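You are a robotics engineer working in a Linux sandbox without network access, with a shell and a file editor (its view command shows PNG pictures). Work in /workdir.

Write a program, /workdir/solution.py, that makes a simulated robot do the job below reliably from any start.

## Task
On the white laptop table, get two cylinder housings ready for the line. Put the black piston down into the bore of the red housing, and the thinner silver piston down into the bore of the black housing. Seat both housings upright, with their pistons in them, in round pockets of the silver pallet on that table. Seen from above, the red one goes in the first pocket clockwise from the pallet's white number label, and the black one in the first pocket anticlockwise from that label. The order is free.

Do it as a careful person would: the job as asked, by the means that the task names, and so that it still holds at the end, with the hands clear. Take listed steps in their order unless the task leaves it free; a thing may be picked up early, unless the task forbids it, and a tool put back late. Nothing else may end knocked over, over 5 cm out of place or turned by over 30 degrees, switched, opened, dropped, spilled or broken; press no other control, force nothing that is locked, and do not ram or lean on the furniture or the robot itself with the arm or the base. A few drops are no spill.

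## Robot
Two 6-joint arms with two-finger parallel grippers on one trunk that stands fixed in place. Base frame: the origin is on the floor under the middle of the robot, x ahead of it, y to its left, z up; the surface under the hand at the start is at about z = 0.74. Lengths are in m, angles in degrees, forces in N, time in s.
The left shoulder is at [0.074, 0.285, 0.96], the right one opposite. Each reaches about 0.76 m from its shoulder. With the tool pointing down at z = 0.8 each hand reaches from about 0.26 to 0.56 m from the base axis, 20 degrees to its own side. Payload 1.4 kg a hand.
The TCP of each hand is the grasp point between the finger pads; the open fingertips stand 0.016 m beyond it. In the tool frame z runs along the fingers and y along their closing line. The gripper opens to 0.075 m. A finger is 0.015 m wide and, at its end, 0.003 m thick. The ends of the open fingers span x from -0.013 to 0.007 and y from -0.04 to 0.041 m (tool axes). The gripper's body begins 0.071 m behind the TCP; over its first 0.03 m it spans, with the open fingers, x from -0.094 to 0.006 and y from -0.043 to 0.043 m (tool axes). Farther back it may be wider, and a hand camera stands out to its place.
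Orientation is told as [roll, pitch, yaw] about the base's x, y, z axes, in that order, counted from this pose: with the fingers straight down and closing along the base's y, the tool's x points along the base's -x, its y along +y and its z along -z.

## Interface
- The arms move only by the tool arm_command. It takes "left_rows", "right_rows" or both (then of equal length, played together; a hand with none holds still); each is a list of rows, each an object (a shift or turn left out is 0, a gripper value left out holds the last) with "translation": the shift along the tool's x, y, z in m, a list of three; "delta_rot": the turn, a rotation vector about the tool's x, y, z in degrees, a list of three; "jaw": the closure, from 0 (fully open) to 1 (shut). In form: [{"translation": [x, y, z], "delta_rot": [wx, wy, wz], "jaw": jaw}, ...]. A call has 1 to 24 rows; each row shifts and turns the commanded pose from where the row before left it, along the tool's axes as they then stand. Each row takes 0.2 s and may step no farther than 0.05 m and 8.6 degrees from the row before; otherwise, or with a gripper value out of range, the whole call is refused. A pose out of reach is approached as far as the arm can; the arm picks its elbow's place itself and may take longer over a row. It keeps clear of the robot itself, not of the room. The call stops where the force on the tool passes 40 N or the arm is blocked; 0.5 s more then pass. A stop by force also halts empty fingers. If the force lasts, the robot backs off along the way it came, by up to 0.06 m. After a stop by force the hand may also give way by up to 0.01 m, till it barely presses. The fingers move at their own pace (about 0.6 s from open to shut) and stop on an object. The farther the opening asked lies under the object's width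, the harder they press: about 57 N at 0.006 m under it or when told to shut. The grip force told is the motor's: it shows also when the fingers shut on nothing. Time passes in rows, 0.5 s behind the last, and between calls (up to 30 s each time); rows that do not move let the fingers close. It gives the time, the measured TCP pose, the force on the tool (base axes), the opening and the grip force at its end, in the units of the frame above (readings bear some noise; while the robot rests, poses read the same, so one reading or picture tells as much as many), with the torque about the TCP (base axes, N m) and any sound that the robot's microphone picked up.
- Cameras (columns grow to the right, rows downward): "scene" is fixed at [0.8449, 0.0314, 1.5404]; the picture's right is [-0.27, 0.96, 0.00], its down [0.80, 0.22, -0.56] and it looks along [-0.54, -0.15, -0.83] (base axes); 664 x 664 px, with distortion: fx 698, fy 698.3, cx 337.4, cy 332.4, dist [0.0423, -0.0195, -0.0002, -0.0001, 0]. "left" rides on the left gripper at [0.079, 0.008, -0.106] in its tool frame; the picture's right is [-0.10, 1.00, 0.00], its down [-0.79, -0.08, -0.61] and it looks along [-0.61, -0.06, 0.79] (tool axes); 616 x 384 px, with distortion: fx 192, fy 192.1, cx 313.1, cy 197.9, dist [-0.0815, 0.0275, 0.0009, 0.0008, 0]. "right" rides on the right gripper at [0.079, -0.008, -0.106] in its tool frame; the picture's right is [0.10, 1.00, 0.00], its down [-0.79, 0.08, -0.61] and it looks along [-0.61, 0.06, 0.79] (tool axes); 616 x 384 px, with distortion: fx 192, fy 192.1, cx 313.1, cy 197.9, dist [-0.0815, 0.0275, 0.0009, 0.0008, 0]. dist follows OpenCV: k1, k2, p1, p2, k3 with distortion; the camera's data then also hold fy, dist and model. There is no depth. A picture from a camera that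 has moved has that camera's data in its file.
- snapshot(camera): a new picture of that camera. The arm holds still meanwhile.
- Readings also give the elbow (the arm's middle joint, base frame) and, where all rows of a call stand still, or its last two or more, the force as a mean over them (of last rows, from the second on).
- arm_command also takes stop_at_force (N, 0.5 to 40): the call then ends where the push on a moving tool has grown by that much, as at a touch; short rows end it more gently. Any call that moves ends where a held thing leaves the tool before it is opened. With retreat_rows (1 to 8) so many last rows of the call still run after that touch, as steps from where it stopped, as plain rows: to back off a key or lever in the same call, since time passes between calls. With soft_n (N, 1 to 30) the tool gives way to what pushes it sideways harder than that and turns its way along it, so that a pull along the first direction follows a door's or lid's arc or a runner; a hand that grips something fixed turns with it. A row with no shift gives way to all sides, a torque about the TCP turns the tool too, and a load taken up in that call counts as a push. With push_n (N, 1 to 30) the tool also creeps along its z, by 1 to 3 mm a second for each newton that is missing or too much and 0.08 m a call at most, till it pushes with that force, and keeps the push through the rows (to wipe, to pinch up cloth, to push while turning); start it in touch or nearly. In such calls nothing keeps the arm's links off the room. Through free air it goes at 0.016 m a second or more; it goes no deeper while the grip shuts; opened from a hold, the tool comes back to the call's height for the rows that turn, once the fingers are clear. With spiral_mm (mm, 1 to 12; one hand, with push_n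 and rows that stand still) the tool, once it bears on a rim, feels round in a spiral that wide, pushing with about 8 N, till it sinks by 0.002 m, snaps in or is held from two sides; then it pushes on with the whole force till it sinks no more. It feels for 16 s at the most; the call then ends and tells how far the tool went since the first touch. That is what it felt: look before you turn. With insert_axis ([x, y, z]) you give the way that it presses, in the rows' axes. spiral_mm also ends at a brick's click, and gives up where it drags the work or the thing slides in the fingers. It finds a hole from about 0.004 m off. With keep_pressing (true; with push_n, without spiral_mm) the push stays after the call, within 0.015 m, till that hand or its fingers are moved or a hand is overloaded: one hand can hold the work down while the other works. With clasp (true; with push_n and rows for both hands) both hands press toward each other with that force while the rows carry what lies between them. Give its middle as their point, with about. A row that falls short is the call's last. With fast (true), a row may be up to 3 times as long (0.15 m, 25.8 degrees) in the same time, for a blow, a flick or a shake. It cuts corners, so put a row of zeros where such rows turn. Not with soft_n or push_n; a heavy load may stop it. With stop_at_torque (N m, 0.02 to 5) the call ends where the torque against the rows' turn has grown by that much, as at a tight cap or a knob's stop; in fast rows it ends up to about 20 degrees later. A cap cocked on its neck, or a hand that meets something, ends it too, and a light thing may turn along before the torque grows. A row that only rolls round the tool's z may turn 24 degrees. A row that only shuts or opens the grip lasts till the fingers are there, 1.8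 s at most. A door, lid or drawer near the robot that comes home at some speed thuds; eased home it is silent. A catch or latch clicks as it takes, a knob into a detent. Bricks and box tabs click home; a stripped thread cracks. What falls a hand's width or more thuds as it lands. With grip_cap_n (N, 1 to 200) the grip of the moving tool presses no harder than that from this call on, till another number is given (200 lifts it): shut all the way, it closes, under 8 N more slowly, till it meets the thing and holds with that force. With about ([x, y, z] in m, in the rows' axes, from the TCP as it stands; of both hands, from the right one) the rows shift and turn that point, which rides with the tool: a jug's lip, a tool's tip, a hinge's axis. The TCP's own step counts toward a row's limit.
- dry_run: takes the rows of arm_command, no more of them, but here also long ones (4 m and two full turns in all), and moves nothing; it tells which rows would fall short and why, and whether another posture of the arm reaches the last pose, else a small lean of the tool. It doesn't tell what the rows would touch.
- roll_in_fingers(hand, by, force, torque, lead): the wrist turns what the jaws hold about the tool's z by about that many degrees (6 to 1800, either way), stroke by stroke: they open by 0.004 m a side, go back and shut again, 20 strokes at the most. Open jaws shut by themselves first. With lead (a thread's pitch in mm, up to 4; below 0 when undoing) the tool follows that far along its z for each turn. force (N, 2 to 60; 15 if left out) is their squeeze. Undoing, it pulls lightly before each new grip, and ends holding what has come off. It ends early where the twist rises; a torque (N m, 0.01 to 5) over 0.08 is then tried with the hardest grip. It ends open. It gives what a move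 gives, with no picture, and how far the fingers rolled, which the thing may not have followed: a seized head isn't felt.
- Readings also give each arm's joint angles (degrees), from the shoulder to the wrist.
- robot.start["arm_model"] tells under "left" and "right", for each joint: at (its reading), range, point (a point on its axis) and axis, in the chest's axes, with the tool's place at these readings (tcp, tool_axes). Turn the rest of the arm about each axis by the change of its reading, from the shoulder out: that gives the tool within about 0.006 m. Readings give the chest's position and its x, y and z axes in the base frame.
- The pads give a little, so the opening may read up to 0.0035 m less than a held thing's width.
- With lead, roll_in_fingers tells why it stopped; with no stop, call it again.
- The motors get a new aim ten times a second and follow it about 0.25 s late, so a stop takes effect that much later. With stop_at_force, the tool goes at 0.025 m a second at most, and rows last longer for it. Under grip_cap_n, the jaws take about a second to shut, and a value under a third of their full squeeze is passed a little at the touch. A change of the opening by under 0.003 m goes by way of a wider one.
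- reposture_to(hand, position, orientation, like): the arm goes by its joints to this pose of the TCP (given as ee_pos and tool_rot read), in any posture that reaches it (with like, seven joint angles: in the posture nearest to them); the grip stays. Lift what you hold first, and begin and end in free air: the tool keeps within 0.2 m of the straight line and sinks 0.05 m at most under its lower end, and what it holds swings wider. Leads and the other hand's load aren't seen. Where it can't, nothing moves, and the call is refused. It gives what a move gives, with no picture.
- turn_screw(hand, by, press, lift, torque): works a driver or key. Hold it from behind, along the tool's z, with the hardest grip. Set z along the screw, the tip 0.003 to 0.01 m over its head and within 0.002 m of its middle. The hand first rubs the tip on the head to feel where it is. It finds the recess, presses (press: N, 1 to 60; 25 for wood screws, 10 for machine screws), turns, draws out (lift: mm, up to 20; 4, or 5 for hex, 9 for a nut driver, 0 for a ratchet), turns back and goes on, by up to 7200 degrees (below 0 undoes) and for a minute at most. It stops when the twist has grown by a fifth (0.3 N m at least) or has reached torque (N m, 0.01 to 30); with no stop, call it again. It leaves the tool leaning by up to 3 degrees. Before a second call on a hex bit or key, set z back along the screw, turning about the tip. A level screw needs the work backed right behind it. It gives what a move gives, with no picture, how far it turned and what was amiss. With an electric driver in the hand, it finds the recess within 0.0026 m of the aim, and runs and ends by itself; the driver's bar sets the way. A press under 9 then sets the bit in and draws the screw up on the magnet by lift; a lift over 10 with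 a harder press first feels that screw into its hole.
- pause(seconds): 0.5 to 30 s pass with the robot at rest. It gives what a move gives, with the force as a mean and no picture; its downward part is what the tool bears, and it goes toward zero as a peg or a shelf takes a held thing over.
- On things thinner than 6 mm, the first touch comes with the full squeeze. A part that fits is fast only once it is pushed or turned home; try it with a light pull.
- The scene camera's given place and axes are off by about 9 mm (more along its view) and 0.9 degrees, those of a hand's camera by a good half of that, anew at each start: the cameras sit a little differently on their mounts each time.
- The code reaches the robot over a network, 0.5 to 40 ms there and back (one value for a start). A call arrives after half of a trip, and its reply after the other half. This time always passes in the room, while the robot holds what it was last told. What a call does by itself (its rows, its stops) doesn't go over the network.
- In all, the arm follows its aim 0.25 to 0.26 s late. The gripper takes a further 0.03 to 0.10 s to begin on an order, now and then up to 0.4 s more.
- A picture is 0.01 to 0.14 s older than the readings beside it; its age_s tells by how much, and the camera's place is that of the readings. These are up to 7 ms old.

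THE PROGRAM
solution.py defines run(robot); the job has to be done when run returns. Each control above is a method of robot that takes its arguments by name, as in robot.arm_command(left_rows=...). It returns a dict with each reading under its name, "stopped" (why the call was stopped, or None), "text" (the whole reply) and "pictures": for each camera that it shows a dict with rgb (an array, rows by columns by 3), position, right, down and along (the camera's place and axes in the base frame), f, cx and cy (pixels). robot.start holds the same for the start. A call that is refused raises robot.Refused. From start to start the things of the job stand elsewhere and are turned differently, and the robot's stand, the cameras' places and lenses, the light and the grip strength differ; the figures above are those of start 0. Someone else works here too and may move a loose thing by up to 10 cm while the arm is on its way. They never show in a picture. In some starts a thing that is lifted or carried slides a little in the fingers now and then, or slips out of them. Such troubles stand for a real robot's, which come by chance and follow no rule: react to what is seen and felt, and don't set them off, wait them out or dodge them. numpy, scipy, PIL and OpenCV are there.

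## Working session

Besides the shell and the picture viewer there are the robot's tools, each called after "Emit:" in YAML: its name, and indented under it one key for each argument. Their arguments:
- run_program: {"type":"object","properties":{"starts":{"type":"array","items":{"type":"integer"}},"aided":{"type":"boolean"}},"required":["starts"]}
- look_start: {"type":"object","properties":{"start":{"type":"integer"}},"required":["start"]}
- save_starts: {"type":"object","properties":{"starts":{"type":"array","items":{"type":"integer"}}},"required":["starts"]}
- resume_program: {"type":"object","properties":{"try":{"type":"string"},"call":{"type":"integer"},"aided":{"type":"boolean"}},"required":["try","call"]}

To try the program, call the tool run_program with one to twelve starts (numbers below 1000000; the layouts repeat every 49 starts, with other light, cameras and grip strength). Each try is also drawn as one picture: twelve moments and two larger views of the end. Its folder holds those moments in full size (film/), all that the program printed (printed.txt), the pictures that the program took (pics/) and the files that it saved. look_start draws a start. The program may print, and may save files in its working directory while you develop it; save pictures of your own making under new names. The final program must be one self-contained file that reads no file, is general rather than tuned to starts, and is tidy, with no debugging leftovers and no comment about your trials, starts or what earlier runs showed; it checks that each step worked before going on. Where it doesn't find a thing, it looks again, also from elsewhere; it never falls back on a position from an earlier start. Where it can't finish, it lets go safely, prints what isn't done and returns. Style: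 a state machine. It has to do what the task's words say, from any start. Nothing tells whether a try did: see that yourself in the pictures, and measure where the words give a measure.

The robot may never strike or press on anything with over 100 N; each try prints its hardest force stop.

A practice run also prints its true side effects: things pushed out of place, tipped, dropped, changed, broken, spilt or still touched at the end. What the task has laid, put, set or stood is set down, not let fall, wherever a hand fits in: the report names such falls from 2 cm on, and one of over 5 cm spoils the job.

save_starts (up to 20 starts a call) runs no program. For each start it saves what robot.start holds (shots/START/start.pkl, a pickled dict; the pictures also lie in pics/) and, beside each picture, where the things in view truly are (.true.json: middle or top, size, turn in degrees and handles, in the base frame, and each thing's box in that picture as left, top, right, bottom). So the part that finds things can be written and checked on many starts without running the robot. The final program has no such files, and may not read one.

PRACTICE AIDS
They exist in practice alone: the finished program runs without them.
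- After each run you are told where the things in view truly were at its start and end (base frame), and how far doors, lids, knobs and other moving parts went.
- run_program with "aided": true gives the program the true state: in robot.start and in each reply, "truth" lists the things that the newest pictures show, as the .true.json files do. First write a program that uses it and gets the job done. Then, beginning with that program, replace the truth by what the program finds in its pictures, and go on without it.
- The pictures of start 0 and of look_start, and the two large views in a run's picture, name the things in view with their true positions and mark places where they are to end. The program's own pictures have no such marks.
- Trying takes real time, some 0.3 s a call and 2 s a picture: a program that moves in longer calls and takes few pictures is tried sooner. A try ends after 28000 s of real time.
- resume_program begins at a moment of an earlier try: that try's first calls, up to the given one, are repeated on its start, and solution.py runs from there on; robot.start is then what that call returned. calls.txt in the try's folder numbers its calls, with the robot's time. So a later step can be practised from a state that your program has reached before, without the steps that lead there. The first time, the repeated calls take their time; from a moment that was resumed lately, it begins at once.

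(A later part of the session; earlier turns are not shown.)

```bash
cd /workdir/dev; cp -r src bak/src_032; cat src/70_job.py
```

```text
# ---------------------------------------------------------------- the job

JOB = (RED_HOUSING, BLACK_HOUSING, BLACK_PISTON, SILVER_PISTON)
PARKED = np.array([30, -25, 95, 70, 0, 0]) * DEG
# The distance, lean and roll of each look at the pallet.
CALIBRATION_LOOKS = ((0.27, 0, 0), (0.21, 25, 30), (0.17, 5, -20), (0.24, 35, -30), (0.2, -10, 40), (0.3, 15, 0))
# Places in the cell's frame; the views of them together cover the table.
LOOKOUTS = np.array([(110, 80), (-20, -70), (-130, -90), (300, 40), (120, 300), (310, 260), (260, -200),
                     (-120, 330)]) * MM
SEEK = {FAR: 25 * MM, NEAR: 8 * MM, AT_PART: 4 * MM}                 # how far around a part is sought from each stop
HOVER = np.array([0, 20 * MM, 0])
# Where a part's foot is when it has landed well: least and most ahead, most above.
LANDED = {"housing": (-16 * MM, 0, 6.5 * MM), "piston": (-11 * MM, -1 * MM, 2.5 * MM)}
IN_BORE = -4 * MM                                                    # how far a piston's foot must sink from there
AT_FAR_WALL = {1: 2 * MM, -1: -1.5 * MM}                             # how far ahead it then reads, going out or in
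INSPECTIONS = ((20, 0), (40, 0), (20, 45), (20, -45))                # lean, and bearing aside
IN_PLANE = (SWING, WRIST_YAW, ROLL)                                  # the joints that rest during a slide
LID_TIPPED, LID_TOLERANCE = 78 * DEG, 4 * DEG                        # tipped so, the laptop's lid overhangs no part
VISITS_A_PART = {"choose": 24, "search": 36, "examine": 10, "grip": 8, "recover": 8, None: 16}
MOST_STATES = 600
TROUBLES = (Interrupted, ValueError, cv2.error)                      # a move cut short, or a fit that breaks down


class Job:
    """The state machine: each state is a method that returns the next state, or None at the end."""

    def __init__(self, robot):
        self.robot, self.world = robot, World()
        self.arms = [Arm(robot, side) for side in ("right", "left")]
        self.scene_pose = None
        self.part = self.grasp = self.hold = self.step = None
        self.visits, self.outlooks = Counter(), Counter()
        self.examined, self.confirmed, self.given_up = {}, set(), set()
        self.way_out = []
        self.margin = 20 * MM
        self.lid_home = self.lid_goal = None        # the angles at which the laptop's lid was found and is wished

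    def run(self):
        state = self.survey
        for _ in range(MOST_STATES):
            name = state.__name__
            self.visits[name, self.part] += 1
            too_often = self.visits[name, self.part] > VISITS_A_PART.get(name, VISITS_A_PART[None])
            if too_often and self.part not in self.given_up:
                state = self.give_up
            try:
                state = state()
            except TROUBLES as reason:
                print(f"{name}: {reason}")
                state = self.recover
            if state is None:
                break
        self.finish()

    # ------------------------------------------------------------ means that the states share

    @property
    def planner(self):
        return Planner(self.arm, self.world)

    @property
    def observer(self):
        return Observer(self.arm, self.world)

    @property
    def load(self):
        return np.zeros((0, 4)) if self.hold is None else load_spheres(self.part, self.hold)

    @property
    def held(self):
        return [] if self.hold is None else [(self.part, self.arm.tool @ self.hold)]

    @property
    def detour(self):
        """What it costs to set the part down for a new grip; more with each time."""
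        return DETOUR_COST * (1 + self.visits["put_aside", self.part])

    @property
    def progress(self):
        """How far ahead of and above its hole the held part's foot is."""
        return self.step.progress((self.arm.tool @ self.hold)[:3, 3], self.planner.entry(self.part))

    def has_part(self):
        return -4.5 * MM < self.arm.width - self.part.grip_width < 3 * MM

    @property
    def well_known(self):
        """Whether this arm has examined the part where it now stands."""
        return self.examined.get(self.part) is self.arm

    @property
    def lid_to_swing(self):
        """Whether the laptop's lid is not as it is wished, and there are tries left."""
        amiss = self.lid_goal is not None and abs(self.world.laptop.angle - self.lid_goal) > LID_TOLERANCE
        return amiss and self.visits["sight_lid", self.part] < 6

    def go(self, goal):
        """Travel to a posture round all that is in the way; if the arm is stopped, the way out leads a little back."""
        arm = self.arm
        postures = self.planner.way(goal, self.margin if arm.calibrated else 45 * MM, self.load)
        if postures is None:
            arm.stopped_at.append(goal)
            raise Interrupted("no clear way")
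        try:
            arm.travel(postures, 0.6)
        except Interrupted:
            reached = length(postures - arm.joints).argmin()
            self.way_out = [tool_pose(arm.base, posture) for posture in postures[:reached][::-1][:2]]
            raise

    def go_to_see(self, place, distance, lean, roll=0.0, side=0.0):
        """Take the hand's camera to where it sees a place; whether there is such a posture."""
        margin = self.margin if self.arm.calibrated else 45 * MM
        posture = self.planner.viewpoint(place, distance, lean, roll, side, margin, self.load)
        if posture is not None:
            self.go(posture)
        return posture is not None

    def withdraw(self):
        """Take the hand back out the way it came in."""
        while self.way_out:
            self.arm.move(self.way_out.pop(0), 0.4)

    def back_off(self):
        """Withdraw the hand, and move it a little up, or up and in toward the shoulder, if it is more at ease there."""
        arm = self.arm
        self.withdraw()
        inward, up = np.array([(0, 0), (0, 20), (12, 20), (25, 20), (25, 0)]).T * MM
        tools = shifted(arm.tool, np.outer(up, Z) - np.outer(inward, heading(arm.joints[SWING])))
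        costs = self.planner.strain(solve_joints(arm.base, tools), arm.width, (self.margin,) * 2, load=self.load)
        arm.move(tools[np.argmin(costs + 40 * inward)], in_air=False)
        arm.anchor()

    def park(self):
        self.go(parked(self.arm) + self.arm.offsets[:6])

    def change_to(self, arm):
        if arm is not self.arm:
            self.park()
            self.arm = arm

    def change_to_nearer(self, place):
        usable = [arm for arm in self.arms if arm is self.arm or (arm.calibrated and self.hold is None)]
        self.change_to(min(usable, key=lambda arm: length(place - arm.base) + 0.1 * (arm is not self.arm)))

    def scene_view(self):
        picture = self.robot.snapshot(camera="scene")["pictures"]["scene"]
        return View(picture, camera_pose(picture) if self.scene_pose is None else self.scene_pose)

    def next_outlook(self, thing, place):
        """One more view in which to seek a thing, each time from somewhere else.

        With it come the middle and half the size of the square to search, and the least merit of a find.
        """
        rounds, number = divmod(self.outlooks[thing], 3 + len(LOOKOUTS))
        self.outlooks[thing] += 1
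        if number == 2 or (number < 2 and place is None):
            self.park()
            return self.scene_view(), carry(self.world.cell, Cell.work_middle), 0.45, POSSIBLE
        if number > 2:
            place = carry(self.world.cell, [*LOOKOUTS[number - 3], 0.01])
        if number > 0:
            self.change_to_nearer(place)
            self.go_to_see(place, 0.22, (10 + 15 * rounds) * DEG)
        return self.arm.look().without(self.held), place, 0.14, LIKELY if rounds else SURE

    def slide_tool(self, step):
        """The tool's pose for a step of the slide, but not so deep that the fingertips enter the hole."""
        ahead, up, share = step
        deepest = max(finger_height(self.hold) - 2 * MM, 7.5 * MM)
        return self.step.tool(self.hold, self.planner.entry(self.part), (ahead, max(up, -deepest), share))

    def press(self, steps, pace):
        """Play steps of the slide; the progress that it has then made."""
        self.arm.travel([self.arm.posture(self.slide_tool(step)) for step in steps], pace, IN_PLANE, in_air=False)
        return self.progress

    def leave(self, state):
        """Lift the held part well clear of its hole before going on to a state."""
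        self.arm.rise(max(30 * MM - self.progress[1], 5 * MM))
        return state

    def let_go(self, pose, opening):
        """Open the fingers, note where the part is left and lift the hand off it."""
        for _ in range(4):
            self.arm.set_opening(opening)
            if self.arm.width > opening - 0.8 * MM or opening != RELEASE["piston"]:
                break
            self.arm.set_opening(0)         # the fingertips are in the bore and would lift the housing
            self.arm.rise(4 * MM)
        self.world.parts[self.part], self.hold = pose, None
        self.confirmed.clear()
        self.arm.rise(35 * MM)

    # ------------------------------------------------------------ the states

    def survey(self):
        """Draw both arms back, then find the furniture, the pallet and the parts in the scene camera's picture."""
        for arm in self.arms:
            arm.travel([parked(arm)], 0.8, in_air=False)
            arm.anchor()
        view = self.scene_view()
        fit = search_cell(view)
        if fit.support < 0.28:
            return self.survey
        middle = fit.pose @ frame(Cell.work_middle)
        self.world.cell = levelled(middle, TABLE_Z) @ frame(-Cell.work_middle)
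        self.scene_pose = view.pose = levelled(middle, TABLE_Z) @ inverse(middle) @ view.pose
        centre = carry(self.world.cell, Cell.work_middle)
        fit = search_pallet(view, centre, 0.4)
        if fit.support > PALLET_SUPPORT:
            self.world.move_pallet(fit.pose)
        for part in PARTS:
            discover(view, self.world, part, centre, 0.4, POSSIBLE)
        return self.choose

    def choose(self):
        """Take up the next part that can be taken: the housings first, the farther pocket before the nearer."""
        world = self.world
        if world.pallet is None:
            return self.find_pallet
        waiting = [part for part in JOB if part not in world.placed | self.given_up
                   and (part.kind == "housing" or world.housing_for[part] in world.placed)]
        waiting.sort(key=lambda part: (part.kind, -length(world.seat(part)[:2, 3] - self.arm.base[:2])))
        unchecked = [part for part in JOB[::-1] if part in world.placed - self.confirmed - self.given_up
                     and world.housing_for.get(part, part) in world.placed]
        if not waiting and not unchecked:
            self.part, self.lid_goal = None, self.lid_home
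        if self.lid_to_swing:
            return self.sight_lid
        if not waiting:
            self.part = unchecked[0] if unchecked else None
            return self.inspect if unchecked else None
        for part in waiting:
            self.part = part
            state = self.plan_grasp() if part in world.parts else self.search
            if state:
                break
        return (state or self.search) if self.arm.calibrated else self.calibrate

    def plan_grasp(self):
        """Plan the grasp, with the other arm if that does much better; the state that follows, if there is one."""
        other, = (arm for arm in self.arms if arm is not self.arm)
        self.grasp = self.planner.grasp(self.part, self.detour, bent_too=self.well_known)
        if self.grasp.cost > 4:
            last_hope = self.grasp.cost == np.inf and self.well_known
            grasp = Planner(other, self.world).grasp(self.part, self.detour, bent_too=last_hope)
            if grasp.cost + 2 < self.grasp.cost:
                self.change_to(other)
                self.grasp = grasp
        lying = self.part.kind == "housing" and abs(self.world.parts[self.part][2, 2]) < 0.7
        end_in_doubt = lying and self.part not in self.world.ends_told and self.visits["examine", self.part] < 4
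        if end_in_doubt or (self.grasp.cost > HARD_GRASP and not self.well_known):
            return self.examine
        stuck = self.grasp.cost > RISKY_GRASP or len(self.world.failed_grips[self.part]) > 1
        by_lid = self.world.lid_zone().distance(self.world.parts[self.part][:3, 3]) < 40 * MM
        if stuck and by_lid and self.lid_goal is None:
            return self.tip_lid
        return self.approach if np.isfinite(self.grasp.cost) else None

    def calibrate(self):
        """Learn how the camera sits on the hand from the fingers, and the joints' offsets from views of the pallet."""
        arm, pallet, mounted, looks = self.arm, self.world.pallet, False, 0
        arm.set_opening(FULL_OPEN)
        for distance, lean, roll in CALIBRATION_LOOKS:
            if not self.go_to_see(pallet[:3, 3], distance, lean * DEG, roll * DEG):
                continue
            view = arm.look()
            mounted = mounted or arm.find_mount(view)
            fit = search_pallet(view.without(self.world.on_pallet().items()), pallet[:3, 3], 0.06)
            if mounted and fit.support > PALLET_SUPPORT:
                arm.correct(view, fit, pallet, WHOLE_POSE, PALLET_NOISE)
                looks += 1
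            if looks == 3:
                arm.keep_calibration()
                return self.choose
        self.outlooks[Pallet] = 2
        return self.find_pallet

    def find_pallet(self):
        """Look once more for the pallet, which is not where it was thought to be."""
        pallet = self.world.pallet
        self.outlooks[Pallet] = max(self.outlooks[Pallet], 1)
        view, centre, half, _ = self.next_outlook(Pallet, None if pallet is None else pallet[:3, 3])
        fit = search_pallet(view, centre, half)
        if fit.support < PALLET_SUPPORT:
            return self.find_pallet
        self.world.move_pallet(fit.pose)
        self.outlooks[Pallet] = 0
        if self.hold is None:
            return self.choose
        return self.carry if self.visits["find_pallet", self.part] % 3 else self.put_aside

    def search(self):
        """Look once more for a part that is not where it was thought to be."""
        self.examined.pop(self.part, None)
        if self.outlooks[self.part] == 3 + len(LOOKOUTS):
            if self.lid_goal is None and self.arm.calibrated:
                return self.tip_lid
            self.world.false_finds[self.part].clear()
        pose = self.world.parts.get(self.part)
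        view, centre, half, least = self.next_outlook(self.part, None if pose is None else self.part.middle(pose))
        return self.choose if discover(view, self.world, self.part, centre, half, least) else self.search

    def missed(self):
        """Note that the part is not where it was thought to be, and draw back to search for it."""
        self.world.false_finds[self.part].append(self.part.middle(self.world.parts[self.part]))
        self.withdraw()
        return self.search

    def failed(self):
        """Note that the grasp has failed and draw back to examine the part; if it keeps failing, to search anew."""
        failures = self.world.failed_grips[self.part]
        failures.append(self.grasp.axes)
        self.withdraw()
        return self.examine if len(failures) % 4 else self.missed()

    def examine(self):
        """Look at a part that is hard to take, and at what stands round it; at a lying one, along its axis."""
        part, pose = self.part, self.world.parts[self.part]
        middle, lying = part.middle(pose), abs(pose[2, 2]) < 0.7
        along = (bearing(pose[:3, 2]) - bearing(middle - self.arm.base) + 90 * DEG) % np.pi - 90 * DEG
        lean = min(28 + 7 * self.visits["examine", part], 50) if lying else 10
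        self.go_to_see(middle, 0.18, lean * DEG, side=lying * along)
        view = self.arm.look()
        if not self.observer.part(view, part, SEEK[FAR], anew=True):
            return self.missed()
        self.observer.neighbours(view, part)
        self.observer.laptop(view)
        self.examined[part] = self.arm
        return self.choose

    def approach(self):
        """Bring the open fingers round the part, looking at it again from each stop."""
        arm, part, parts = self.arm, self.part, self.world.parts
        planned = parts[part]
        arm.set_opening(OPENING[part.kind])
        self.go(arm.posture(self.grasp.tool(part, planned, FAR)))
        for stop, half in SEEK.items():
            if stop != FAR:
                self.way_out = [self.grasp.tool(part, parts[part], earlier) for earlier in reversed(range(stop))]
                arm.move(self.grasp.tool(part, parts[part], stop))
            view = arm.look()
            seen = self.observer.part(view, part, half, stop == FAR, PLACE if self.well_known else HEIGHT)
            if seen is False and stop == FAR and not self.well_known:
                return self.missed()
            trusted = self.well_known and self.visits["examine", part] >= 3
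            if not (seen or trusted or (seen is None and stop != FAR)):
                return self.failed()
            if stop == FAR:
                self.observer.neighbours(view, part)
                if not self.planner.still_suits(self.grasp, part, planned):
                    self.examined.pop(part, None)
                    return self.choose
                arm.home_in(self.grasp.tool(part, parts[part], FAR), (4 if self.well_known else 8) * MM)
        arm.home_in(self.grasp.tool(part, parts[part]), 2.5 * MM)
        return self.grip

    def grip(self):
        """Close the fingers; their opening tells whether they have the part."""
        arm, part = self.arm, self.part
        self.examined.pop(part, None)
        self.world.handled.add(part)
        arm.set_opening(0)
        if not self.has_part():
            arm.set_opening(OPENING[part.kind])
            return self.failed()
        self.hold = squared_up(part, inverse(arm.tool) @ self.world.parts.pop(part))
        self.outlooks[part] = 0
        return self.lift

    def lift(self):
        self.withdraw()
        self.hold = self.observer.hold(self.arm.look(), self.part, self.hold)
        return self.carry

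    def carry(self):
        """Take the part to just over its place, if it can be slid in as it is held."""
        if not self.has_part():
            return self.recover
        self.step = self.planner.onward(self.part, self.hold, self.detour)
        if not isinstance(self.step, Slide):
            return self.put_aside
        self.go(self.arm.posture(self.slide_tool(SLIDES[self.part.kind][0] + HOVER)))
        return self.align

    def align(self):
        """Come down to the start of the slide, looking at the held part and at its hole in the same pictures."""
        arm, part, first = self.arm, self.part, SLIDES[self.part.kind][0]
        for step in (first + HOVER, first):
            before = self.slide_tool(step)
            arm.home_in(before, 4 * MM)
            if not self.has_part():
                return self.recover
            view = arm.look()
            self.hold = self.observer.hold(view, part, self.hold)
            if not self.observer.pallet(view, self.held):
                return self.leave(self.find_pallet)
            if part.kind == "piston" and not self.observer.housing(view, self.world.housing_for[part], self.held):
                self.world.placed.discard(self.world.housing_for[part])
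                return self.leave(self.put_aside)
            change = twist_between(before, self.slide_tool(step))
            if length(change[:3]) > 10 * MM or length(change[3:]) > 7 * DEG:
                return self.leave(self.carry)
        arm.home_in(self.slide_tool(first), 3 * MM)
        arm.nudge(self.hold[:3, 3], self.planner.entry(part), heading(self.step.plane + 90 * DEG))
        return self.land

    def land(self):
        """Lower the tilted part till it bears on the near rim of its hole."""
        least, most, highest = LANDED[self.part.kind]
        for deeper in (0, 3 * MM, 6 * MM):
            ahead, above = self.press([SLIDES[self.part.kind][1] - [0, deeper, 0]], 0.1)
            if above < highest:
                return self.slide if least < ahead < most or above < highest - 3.5 * MM else self.leave(self.align)
        return self.leave(self.align)

    def slide(self):
        """Slide the part into its hole, set it straight and let go; of a piston, only if it has sunk into the bore."""
        part = self.part
        *_, middle, far_wall, home = SLIDES[part.kind]
        inside = IN_BORE + np.clip(self.progress[1], -3 * MM, 0)
        for farther in np.outer([0, 4 * MM, 8 * MM], X):
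            ahead, above = self.press([far_wall + farther] if farther.any() else [middle, far_wall], 0.06)
            if above < inside or ahead > AT_FAR_WALL[np.sign(self.step.tilt)]:
                break
        lowest = min(above, self.press([home + farther], 0.2)[1])
        if not self.has_part():
            return self.recover
        if part.kind == "piston" and lowest > inside:
            return self.leave(self.align if self.visits["slide", part] % 3 else self.put_aside)
        self.let_go(self.world.seat(part), RELEASE[part.kind])
        return self.inspect

    def inspect(self):
        """Look at the part's pocket: the housing must be down in it, and the piston down in the housing."""
        world, part = self.world, self.part
        housing = world.housing_for.get(part, part)
        world.placed.add(part)
        seating, piston_down = 0, part == housing
        for lean, side in INSPECTIONS:
            self.go_to_see(carry(world.seat(housing), 0.5 * housing.height * Z), 0.15, lean * DEG, side=side * DEG)
            view = self.arm.look()
            if not self.observer.pallet(view):
                return self.find_pallet
            score, elsewhere = self.observer.seating(view, housing)
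            seating += score
            facing = right_way_up(view, housing, world.seat(housing))
            if part == housing and score > 0 and facing is not None and facing[2, 2] < 0:
                seating, elsewhere = -1, facing
            if seating > 0.25 and self.observer.housing(view, housing):
                piston_down = piston_down or self.observer.piston_seated(view, part)
                if piston_down:
                    self.confirmed |= {part, housing}
                    return self.choose
            if seating < -0.7:
                break
        astray = part if seating > 0.25 else housing
        print(f"the {astray} is not seated")
        world.placed.discard(astray)
        if astray != part:
            world.parts.pop(part, None)
        if astray == housing and elsewhere is not None:
            world.parts[housing] = elsewhere
            return self.choose
        self.part = astray
        return self.search

    def put_aside(self):
        """Set the held part down on the table, where it can be gripped anew."""
        arm, part = self.arm, self.part
        down = self.planner.set_down(part, self.hold)
        if down is None:
            raise Interrupted("no room on the table")
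        tool = down.pose @ inverse(self.hold)
        self.go(arm.posture(shifted(tool, 40 * MM * Z)))
        arm.move(shifted(tool, 20 * MM * Z))
        arm.move(shifted(tool, -5 * MM * Z), 0.12, in_air=False)
        axis = Z if tilt_of(down.pose) < 45 * DEG else down.pose[:3, 2]
        self.let_go(part.resting(part.middle(down.pose), axis, TABLE_Z), OPENING[part.kind])
        return self.choose

    def tip_lid(self):
        """For a part that the laptop's lid shields or may hide: have the lid tipped forward, if it can be put back."""
        self.change_to_nearer(self.world.screen_at(0.12))
        angle = self.world.laptop.angle
        both_ways = self.planner.stroke(angle, LID_TIPPED) and self.planner.stroke(LID_TIPPED, angle)
        self.lid_goal = LID_TIPPED if both_ways else angle
        self.outlooks[self.part] = 0
        self.world.failed_grips.clear()
        self.examined.clear()
        return self.choose

    def sight_lid(self):
        """Look at the laptop's screen, to learn whether the lid stands as is wished."""
        self.change_to_nearer(self.world.screen_at(0.12))
        for along, lean in ((0.12, 50), (0.06, 40), (0.18, 45)):
            self.go_to_see(self.world.screen_at(along), 0.26, lean * DEG)
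            if self.observer.lid(self.arm.look()):
                self.lid_home = self.lid_home or self.world.laptop.angle
                return self.swing_lid if self.lid_to_swing else self.choose
        return self.choose

    def swing_lid(self):
        """Put the open fingers astride the top of the laptop's lid and swing it, as far as the arm's readings say."""
        arm, cell, start, goal = self.arm, self.world.cell, self.world.laptop.angle, self.lid_goal
        stroke, way = self.planner.stroke(start, goal), np.sign(goal - start)
        if stroke is None:
            return self.choose
        aim = start - way * LID_PLAY
        arm.set_opening(FULL_OPEN)
        self.go(arm.posture(stroke.tool(cell, aim, STAND_OFFS[FAR])))
        try:
            arm.move(stroke.tool(cell, aim))
            for _ in range(4):
                missing = goal - stroke.angle(cell, arm.tool)
                if way * missing < DEG:
                    break
                aims = np.linspace(aim, aim + missing, int(abs(missing) / (3 * DEG)) + 2)
                arm.travel([arm.posture(stroke.tool(cell, aim)) for aim in aims[1:]], 0.2, in_air=False)
                aim = aims[-1]
        finally:
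            reached = start + way * max(way * (stroke.angle(cell, arm.tool) - start), 0)
            self.world.laptop = Laptop(reached)
            self.way_out = [stroke.tool(cell, reached - way * LID_PLAY, clear) for clear in (0, STAND_OFFS[FAR])]
        self.withdraw()
        return self.sight_lid

    def recover(self):
        """After a move that ended early: see whether the part is still held, draw back and keep farther off things."""
        arm, part = self.arm, self.part
        if self.world.cell is None:
            return self.survey
        with contextlib.suppress(Interrupted):
            arm.anchor()
        if self.hold is not None and not self.has_part():
            print(f"the {part} has slipped out")
            place = part.middle(arm.tool @ self.hold)
            self.world.parts[part], self.hold = part.resting(place, Z, self.world.floor_at(place) or TABLE_Z), None
            self.confirmed.clear()
            self.back_off()
            return self.search
        if self.hold is None and self.way_out and part in JOB:
            arm.set_opening(max(OPENING[part.kind], arm.width))
        self.margin = min(self.margin + 5 * MM, 35 * MM)
        self.back_off()
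        return self.choose if self.hold is None else self.carry

    def give_up(self):
        """Leave the part, on the table if it is in the hand, and go on with the others."""
        self.given_up.add(self.part)
        if self.world.pallet is None or self.part is None:
            return None
        return self.choose if self.hold is None else self.put_aside

    def finish(self):
        """Let go of what is still held, draw the arm back and say what is not done."""
        for action in [self.put_aside] * (self.hold is not None) + [self.park] * (self.world.cell is not None):
            try:
                action()
            except TROUBLES as reason:
                print(f"{action.__name__}: {reason}")
        for part in JOB:
            if part not in self.world.placed:
                print(f"Not done: the {part} is not in its place.")
        if self.lid_home and abs(self.world.laptop.angle - self.lid_home) > LID_TOLERANCE:
            print("Not done: the laptop's lid is not back as it was.")
        if self.world.placed.issuperset(JOB):
            print("Done: both housings are in their pockets, each with its piston.")


def parked(arm):
    return PARKED * [np.sign(arm.shoulder[1]), 1, 1, 1, 1, 1]


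def run(robot):
    Job(robot).run()
```

```bash
cd /workdir/dev; cat src/65_watch.py; sed -n 1,140p src/55_world.py
```

```text
# ---------------------------------------------------------------- keeping track

PALLET_SUPPORT = 0.45
PALLET_NOISE = [0.5 * MM] * 3 + [0.15 * DEG] * 3
PART_NOISE = [1 * MM] * 6
LAPTOP_NOISE = [5 * MM] * 2 + [1 * MM] * 4
ARM_ERROR = 12 * MM                             # the most by which a thing seems to move from one posture to another
HEIGHT, PLACE, HEIGHT_AND_TILT, WHOLE_POSE = [2], [0, 1, 2], [2, 3, 4], [0, 1, 2, 3, 4, 5]
SURE, LIKELY, POSSIBLE = 0.82, 0.68, 0.55       # merits of a part's fit


def discover(view, world, part, centre, half, least):
    """Look for a part within `half` of a place, on all that it might rest on; whether it has the least merit."""
    solids = world.obstacles([part])
    taken = [(other.middle(pose), other.radius + 4 * MM) for other, pose in world.parts.items()
             if other not in world.placed | {part}]
    taken += [(place, 15 * MM) for place in world.false_finds[part] if least < SURE]

    def possible(place, floor):
        return (world.floor_at(place) == floor and view.scale(place) * part.radius > 4.8
                and all(length((place - middle)[:2]) > size for middle, size in taken)
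                and screened(solids, view.eye, np.r_[place[:2], floor + part.height], 0) == 0)

    found, housing = None, world.housing_for.get(part)
    for floor in FLOORS:
        if floor != TABLE_Z and part not in world.handled:
            least = max(least, SURE)
        if floor != HOUSING_TOP_Z:
            fit = search_part(view, part, centre, half, floor, functools.partial(possible, floor=floor))
        elif housing in world.placed:
            fit = fit_resting(view, part.perched, [world.seat(housing)[:3, 3]], 16 * MM, floor - 2 * MM)
        else:
            continue
        if fit and fit.merit > least and possible(part.middle(fit.pose), floor):
            found, least = come_to_rest(part, fit.pose, fit.covariance, floor), fit.merit + 0.05
        if found is not None and least > 0.95:
            break
    if found is not None:
        world.parts[part] = found
        world.ends_told.discard(part)
    return found is not None


def come_to_rest(part, pose, covariance, floor):
    """A fitted pose brought onto its floor, mostly along the line of sight, where the fit is least sure."""
    pose = shifted(pose, covariance[:3, 2] / (covariance[2, 2] + PART_NOISE[2] ** 2) * (floor - part.lowest(pose)))
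    upright = abs(pose[2, 2]) > np.cos(8 * DEG)
    return part.resting(part.middle(pose), np.sign(pose[2, 2]) * Z if upright else pose[:3, 2], floor)


class Observer:
    """Brings the world and an arm's offsets up to date from that arm's pictures."""

    def __init__(self, arm, world):
        self.arm, self.world = arm, world

    def pallet(self, view, held=()):
        """Whether the pallet shows within a finger's width of where it was."""
        clear = view.without([*self.world.on_pallet().items(), *held])
        shifts = grid(span(15 * MM, MM), span(15 * MM, MM), span(5 * MM, 5 * MM))
        turned = self.world.pallet @ frame(rotation=turns(Z, span(3 * DEG, 3 * DEG)))
        guesses = [best_shift(clear, Pallet, guess, shifts)[0] for guess in turned]
        fit = max((fit_outline(clear, Pallet, guess, [5 * MM] * 3 + [1.5 * DEG] * 3, reach=3) for guess in guesses),
                  key=lambda fit: fit.evidence)
        if fit.support < 0.9 * PALLET_SUPPORT or fit.evidence < 20:
            return False
        level = levelled(fit.pose, Pallet.top_z)
        self.world.move_pallet(self.arm.correct(view, fit, level, HEIGHT_AND_TILT, PALLET_NOISE))
        return True

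    def laptop(self, view):
        """Place the laptop anew, if enough of its corner shows."""
        clear = view.without(self.world.parts.items())
        steps = span(18 * MM, 1.5 * MM)
        guess, _ = best_shift(clear, self.world.laptop, self.world.cell, grid(steps, steps, [0]))
        fit = fit_outline(clear, self.world.laptop, guess, [5 * MM, 5 * MM, 1.5 * MM, 0.5 * DEG, 0.5 * DEG, DEG])
        if fit.support > 0.55 and fit.evidence > 40:
            self.world.cell = levelled(fit.pose, TABLE_Z)

    def lid(self, view):
        """Whether the laptop's screen shows; if so, the laptop is placed anew, with the angle of its lid."""
        world, steps, angles = self.world, span(18 * MM, 3 * MM), np.arange(55, 136, 5) * DEG
        shifts = grid(steps, steps, span(6 * MM, 6 * MM))
        starts = sorted((best_shift(view, Screen, lid, shifts) for lid in world.cell @ Laptop(angles).lid),
                        key=lambda start: -start[1])
        fit = max((fit_outline(view, Screen, guess, [5 * MM] * 3 + [1.5 * DEG] * 3) for guess, _ in starts[:3]),
                  key=lambda fit: fit.evidence)
        if fit.support < 0.6 or fit.seen < 0.3:
            return False
        lid = self.arm.correct(view, fit, world.cell @ world.laptop.lid, PLACE, LAPTOP_NOISE)
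        world.cell = levelled(lid, TABLE_Z)
        world.laptop = Laptop(angle_between(lid[:3, 1], world.cell[:3, 1]))
        return True

    def in_front_hidden(self, view, place):
        """A copy of the view without the parts that are nearer than a place."""
        distance = length(place - view.eye) - 3 * MM
        return view.without((part, pose) for part, pose in self.world.parts.items()
                            if length(part.middle(pose) - view.eye) < distance)

    def part(self, view, part, half, anew=False, known=HEIGHT):
        """Whether a loose part shows within `half` of where it was, or None if that place is out of sight.

        `anew` also asks how it lies. In the `known` directions, a small difference is put down to the arm.
        """
        world = self.world
        on_pallet = part in world.on_pallet()
        if on_pallet:
            self.pallet(view)
        before = world.parts[part]
        middle = part.middle(before)
        floor = world.floor_at(middle) or TABLE_Z
        may_be_sunk = on_pallet and part.kind == "housing" and before[2, 2] > 0.7
        shape = part.sunk if may_be_sunk else part.perched if floor == HOUSING_TOP_Z else part
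        clear = shape.undisturbed(self.in_front_hidden(view, middle), middle)
        fit = fit_part(clear, shape, [before], half, 2 * DEG if tilt_of(before) < DEG else 6 * DEG)
        if anew and not may_be_sunk:
            fit = max(fit, fit_resting(clear, shape, [middle], half, floor), key=lambda fit: fit.merit)
        _, pixels, _ = in_picture(clear, shape.outline(carry(inverse(before), view.eye)), before)
        in_sight = clear.shows(pixels).mean() - screened(world.obstacles(), view.eye, middle, 8 * MM) > 0.6
        if fit.merit < (POSSIBLE if in_sight else SURE):
            return False if in_sight else None
        pose = fit.pose
        if fit.merit > LIKELY and not on_pallet:
            known = known if length(part.middle(pose) - middle) < ARM_ERROR else HEIGHT
            pose = self.arm.correct(view, fit, part.resting(middle, pose[:3, 2], floor), known, PART_NOISE)
        if not may_be_sunk:
            pose = come_to_rest(part, pose, fit.covariance, floor)
        world.parts[part] = self.ends(view, part, pose) if anew and part.kind == "housing" else pose
        return True

    def ends(self, view, part, pose):
        """A housing's new pose with the open end where the picture shows it, or else where it was."""
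        told, kept = right_way_up(view, part, pose), pose[:3, 2] @ self.world.parts[part][:3, 2]
        if told is not None:
            self.world.ends_told.add(part)
            return told
        if abs(kept) < 0.8:
            self.world.ends_told.discard(part)
        return pose if kept > -0.2 else end_for_end(part, pose)

    def neighbours(self, view, part):
        """Place anew the loose parts near a part, which the fingers must miss."""
        world, place = self.world, self.world.parts[part][:3, 3]
        for other, pose in list(world.parts.items()):
            if other != part and other not in world.on_pallet() and length(pose[:3, 3] - place) < 0.12:
                fit = fit_part(view, other, [pose], 16 * MM, 2 * DEG if tilt_of(pose) < DEG else 6 * DEG)
                if fit.merit > LIKELY:
                    world.parts[other] = come_to_rest(other, fit.pose, fit.covariance, other.lowest(pose))

    def hold(self, view, part, hold):
        """The hold as the picture shows it; the part may have sunk or turned between the pads."""
        tool, shape = self.arm.tool, part.aloft
        gripped = frame(carry(hold, part.grip_point))
        closing = tool[:3, 1]
        across = unit(np.cross(closing, part.middle(tool @ hold) - view.eye))
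        shifts = grid(np.arange(-4, 21) * MM, span(2 * MM, MM)) @ [closing * closing[2] - Z, across]
        turned = tool @ gripped @ frame(rotation=turns(Y, span(35 * DEG, 7 * DEG))) @ inverse(gripped) @ hold
        starts = sorted((best_shift(view, shape, guess, shifts) for guess in turned), key=lambda start: -start[1])
        guesses = [tool @ hold] + [pose for pose, _ in starts[:3]]
        axes = np.c_[across, closing, np.cross(across, closing)]
        spread = np.array([1.5 * MM, 0.5 * MM, 0.6 * MM, 0.5 * DEG, 2 * DEG, 0.5 * DEG])
        kept, *slid = (fit_outline(view, shape, guess, spread, axes, 3) for guess in guesses)
        best = max(kept, *slid, key=lambda fit: 1.2 * fit.evidence + 3 if fit is kept else fit.evidence)
        if best.support < 0.3:
            return hold
        seen = inverse(tool) @ best.pose
        return hold_with(seen[:3, 3], lean_of(seen[:3, 2]))

    def housing(self, view, part, held=()):
        """Whether a housing may be in its pocket; where it shows well, it is placed anew."""
        clear, seat = view.without(held), self.world.seat(part)
        fit = fit_outline(clear, part.sunk, seat, [0.8 * MM] * 2 + [0.2 * MM] + [0.3 * DEG] * 3, reach=2.5)
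        if fit.support > 0.3:
            self.world.parts[part] = fit.pose
        return fit.support > 0.3 or fit.seen < 0.3 or likeness(clear, part.sunk, seat) > 0.5

    def seating(self, view, part):
        """How much better a housing fits down in its pocket than otherwise, from -1 to 1, and the best other pose."""
        seat, shape = self.world.seat(part), part.sunk
        on_rim = [part.resting(seat[:3, 3] - MM * way, unit(Z + 0.115 * way), seat[2, 3])
                  for way in heading(np.arange(6) * 60 * DEG)]
        spread = [0.4 * MM] * 2 + [0.2 * MM] + [0.3 * DEG] * 3
        down, *rivals = (fit_outline(view, shape, pose, spread, reach=2) for pose in [seat, *on_rim])
        loose = fit_part(view, shape, [shifted(seat, Pallet.pocket_depth * Z), *on_rim], 12 * MM, 4 * DEG)
        off_seat = length(loose.pose[:3, 3] - seat[:3, 3]) > 3.5 * MM or tilt_of(loose.pose) > 4 * DEG
        if off_seat and loose.merit > POSSIBLE:
            rivals.append(loose)
        rival = max(rivals, key=lambda fit: fit.evidence)
        if max(down.support, rival.support) < 0.35:
            return (0.0 if likeness(view, shape, seat) > 0.65 else -0.5), None
        return (down.evidence - rival.evidence) / max(down.evidence, rival.evidence), rival.pose

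    def piston_seated(self, view, part):
        """Whether a piston's rod is as low in the bore as it can be, with nothing of its colour on the housing."""
        seat, housing = self.world.seat(part), self.world.housing_for[part]
        shifts = grid(span(MM, 0.5 * MM), span(MM, 0.5 * MM), np.arange(-3, 26) * MM)
        pose, score = best_shift(view, RodEnd(part), seat, shifts)
        radii = np.mean([radius for radius, _ in housing.rings]), housing.radius - 3.5 * MM
        face = np.vstack([ring(radius, housing.height - BORE_FLOOR, 36, 0)[:, :3] for radius in radii])
        face = face[~part.covers(face, carry(inverse(seat), view.eye))]
        pixels = view.project(np.vstack([carry(seat, face), carry(pose, ring(3 * MM, part.height, 12, 0)[:, :3])]))
        face, end = np.split(np.log(sample(view.rgb @ RodEnd.channel, pixels) + 10) * (1 if part.shiny else -1), [-12])
        contrast = end.mean() - np.median(face)
        strays = np.mean(face - np.median(face) > 0.6 * contrast)
        return score > 8.5 and pose[2, 3] - seat[2, 3] < 5 * MM and contrast > 0.55 and strays < 0.13
# ---------------------------------------------------------------- what stands where

@dataclass
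class Solid:
    """A box, or a cylinder about its z axis: the pose of its middle and its half sizes."""
    pose: np.ndarray
    half: np.ndarray
    is_round: bool = False

    def distance(self, points):
        local = np.abs((points - self.pose[:3, 3]) @ self.pose[:3, :3])
        beyond = [local[..., axis] - self.half[axis] for axis in range(3)]
        if self.is_round:
            beyond[:2] = [np.hypot(local[..., 0], local[..., 1]) - self.half[0]]
        return np.sqrt(sum(gap.clip(0) ** 2 for gap in beyond)) + np.maximum.reduce(beyond).clip(None, 0)

    def blocks(self, starts, ends):
        """Whether the straight ways between these points pass through it; a cylinder counts as a box."""
        start, step = (starts - self.pose[:3, 3]) @ self.pose[:3, :3], (ends - starts) @ self.pose[:3, :3] + 1e-12
        near, far = np.sort([(-self.half - start) / step, (self.half - start) / step], 0)
        return np.maximum(near.max(-1), 0) < np.minimum(far.min(-1), 1)


def box(pose, low, high):
    """A box by two opposite corners, in mm in a frame."""
    low, high = np.array(low) * MM, np.array(high) * MM
    return Solid(pose @ frame((low + high) / 2), (high - low) / 2)


TABLE = box(frame(TABLE_Z * Z), (-900, -1200, -200), (1500, 1200, 0))
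HOUSING_TOP_Z = Pallet.top_z - Pallet.pocket_depth + RED_HOUSING.height
FLOORS = (TABLE_Z, Pallet.top_z, HOUSING_TOP_Z, TABLE_Z + Cell.laptop_height)


class World:
    """The poses of the cell, the pallet and the parts, as far as they are known."""
    pocket_sides = {RED_HOUSING: -1, BLACK_HOUSING: 1}      # clockwise and anticlockwise from the label
    housing_for = {BLACK_PISTON: RED_HOUSING, SILVER_PISTON: BLACK_HOUSING}

    def __init__(self):
        self.cell = self.pallet = None
        self.laptop = Laptop()
        self.parts = {}
        self.handled, self.placed = set(), set()
        self.ends_told = set()                      # housings of which it has been seen which end is open
        self.failed_grips = defaultdict(list)       # of each part, the tool's axes
        self.false_finds = defaultdict(list)        # of each part, places where it proved not to be

    def seat(self, part):
        """The pose in which a part is to end."""
        if part.kind == "housing":
            return self.pallet @ frame([*Pallet.pocket * [1, self.pocket_sides[part]], -Pallet.pocket_depth])
        housing = self.housing_for[part]
        return (self.parts[housing] if housing in self.placed else self.seat(housing)) @ frame(BORE_FLOOR * Z)

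    def over_pallet(self, place):
        return self.pallet is not None and np.all(np.abs(carry(inverse(self.pallet), place)[:2]) < Pallet.half_size)

    def on_pallet(self):
        return {part: pose for part, pose in self.parts.items() if self.over_pallet(part.middle(pose))}

    def move_pallet(self, pose):
        """Take a new pose of the pallet; what stands on it goes with it."""
        pose = levelled(pose, Pallet.top_z)
        for part, before in self.on_pallet().items():
            self.parts[part] = pose @ inverse(self.pallet) @ before
        self.pallet = pose

    def floor_at(self, place):
        """Height of what a part would stand on at a place; None off the table."""
        if self.over_pallet(place):
            seated = self.placed.intersection(self.pocket_sides)
            taken = any(length((self.seat(housing)[:3, 3] - place)[:2]) < housing.radius for housing in seated)
            return HOUSING_TOP_Z if taken else Pallet.top_z
        spot = tuple(map(float, carry(inverse(self.cell), place)[:2]))
        for area, height in ((Cell.laptop, Cell.laptop_height), (Cell.table, 0)):
            if cv2.pointPolygonTest(np.float32(area), spot, False) > 0:
                return TABLE_Z + height
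        return None

    def furniture(self):
        """The laptop's base, plug and lead, the next station, and the robot's own beam, trunk and shoulders."""
        solids = [box(self.cell, (-370, -12, 0), (0, 250, 24)),
                  box(self.cell, (0, 152, 0), (36, 168, 30)),
                  box(self.cell, (445, -500, -200), (1200, 290, 85)),
                  box(self.cell, (520, -500, 0), (1200, 290, 250)),
                  box(frame(), (-60, -425, 825), (190, 425, 895)),
                  box(frame(), (-60, -60, 825), (60, 60, 1400)),
                  *(Solid(frame([0.06, y, 0.985]), np.array([0.07, 0.07, 0.095]), True) for y in (-0.3, 0.3))]
        for start, end in zip(Cell.lead, Cell.lead[1:]):
            stretch = self.cell @ frame([*start, 0], turn(bearing(end - start) * Z))
            solids.append(box(stretch, (0, -4, 0), (length(end - start) / MM, 4, 15 if start[0] < 0.1 else 10)))
        return solids

    def screen_at(self, along):
        """The place half way up the laptop's screen that is so far from its near side."""
        return carry(self.cell @ self.laptop.lid, [-along, 0.11, 0])

    def lid_zone(self):
        """The space round and under the laptop's lid, which the hand enters only on the way to a grasp."""
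        overhangs = self.laptop.angle > 100 * DEG
        return box(self.cell @ self.laptop.lid, (-370, -4, -14), (12, 262, 200 if overhangs else 14))

    def obstacles(self, without=()):
        """All that stands on or over the table: the furniture, the laptop's lid, the pallet and the parts."""
        solids = self.furniture()
        if Screen not in without:
            solids.append(box(self.cell @ self.laptop.lid, (-370, -4, -4), (0, 250, 7)))
        if self.pallet is not None:
            solids.append(box(self.pallet, (*-Pallet.half_size / MM, -41), (*Pallet.half_size / MM, 0)))
        for part, pose in self.parts.items():
            if part not in without:
                half = np.array([part.radius, part.radius, 0.5 * part.height])
                solids.append(Solid(pose @ frame(half[2] * Z), half, True))
        return solids


def ball(place, size):
    return place + size * np.r_[np.eye(3), -np.eye(3)]


def screened(solids, eyes, place, size=10 * MM):
    """For each eye, the share of a ball round a place that those solids hide which are not at the place itself."""
    others = [solid for solid in solids if solid.distance(place) > 3 * MM]
    return np.any([solid.blocks(ball(place, size), eyes[..., None, :]) for solid in others], 0).mean(-1)
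```

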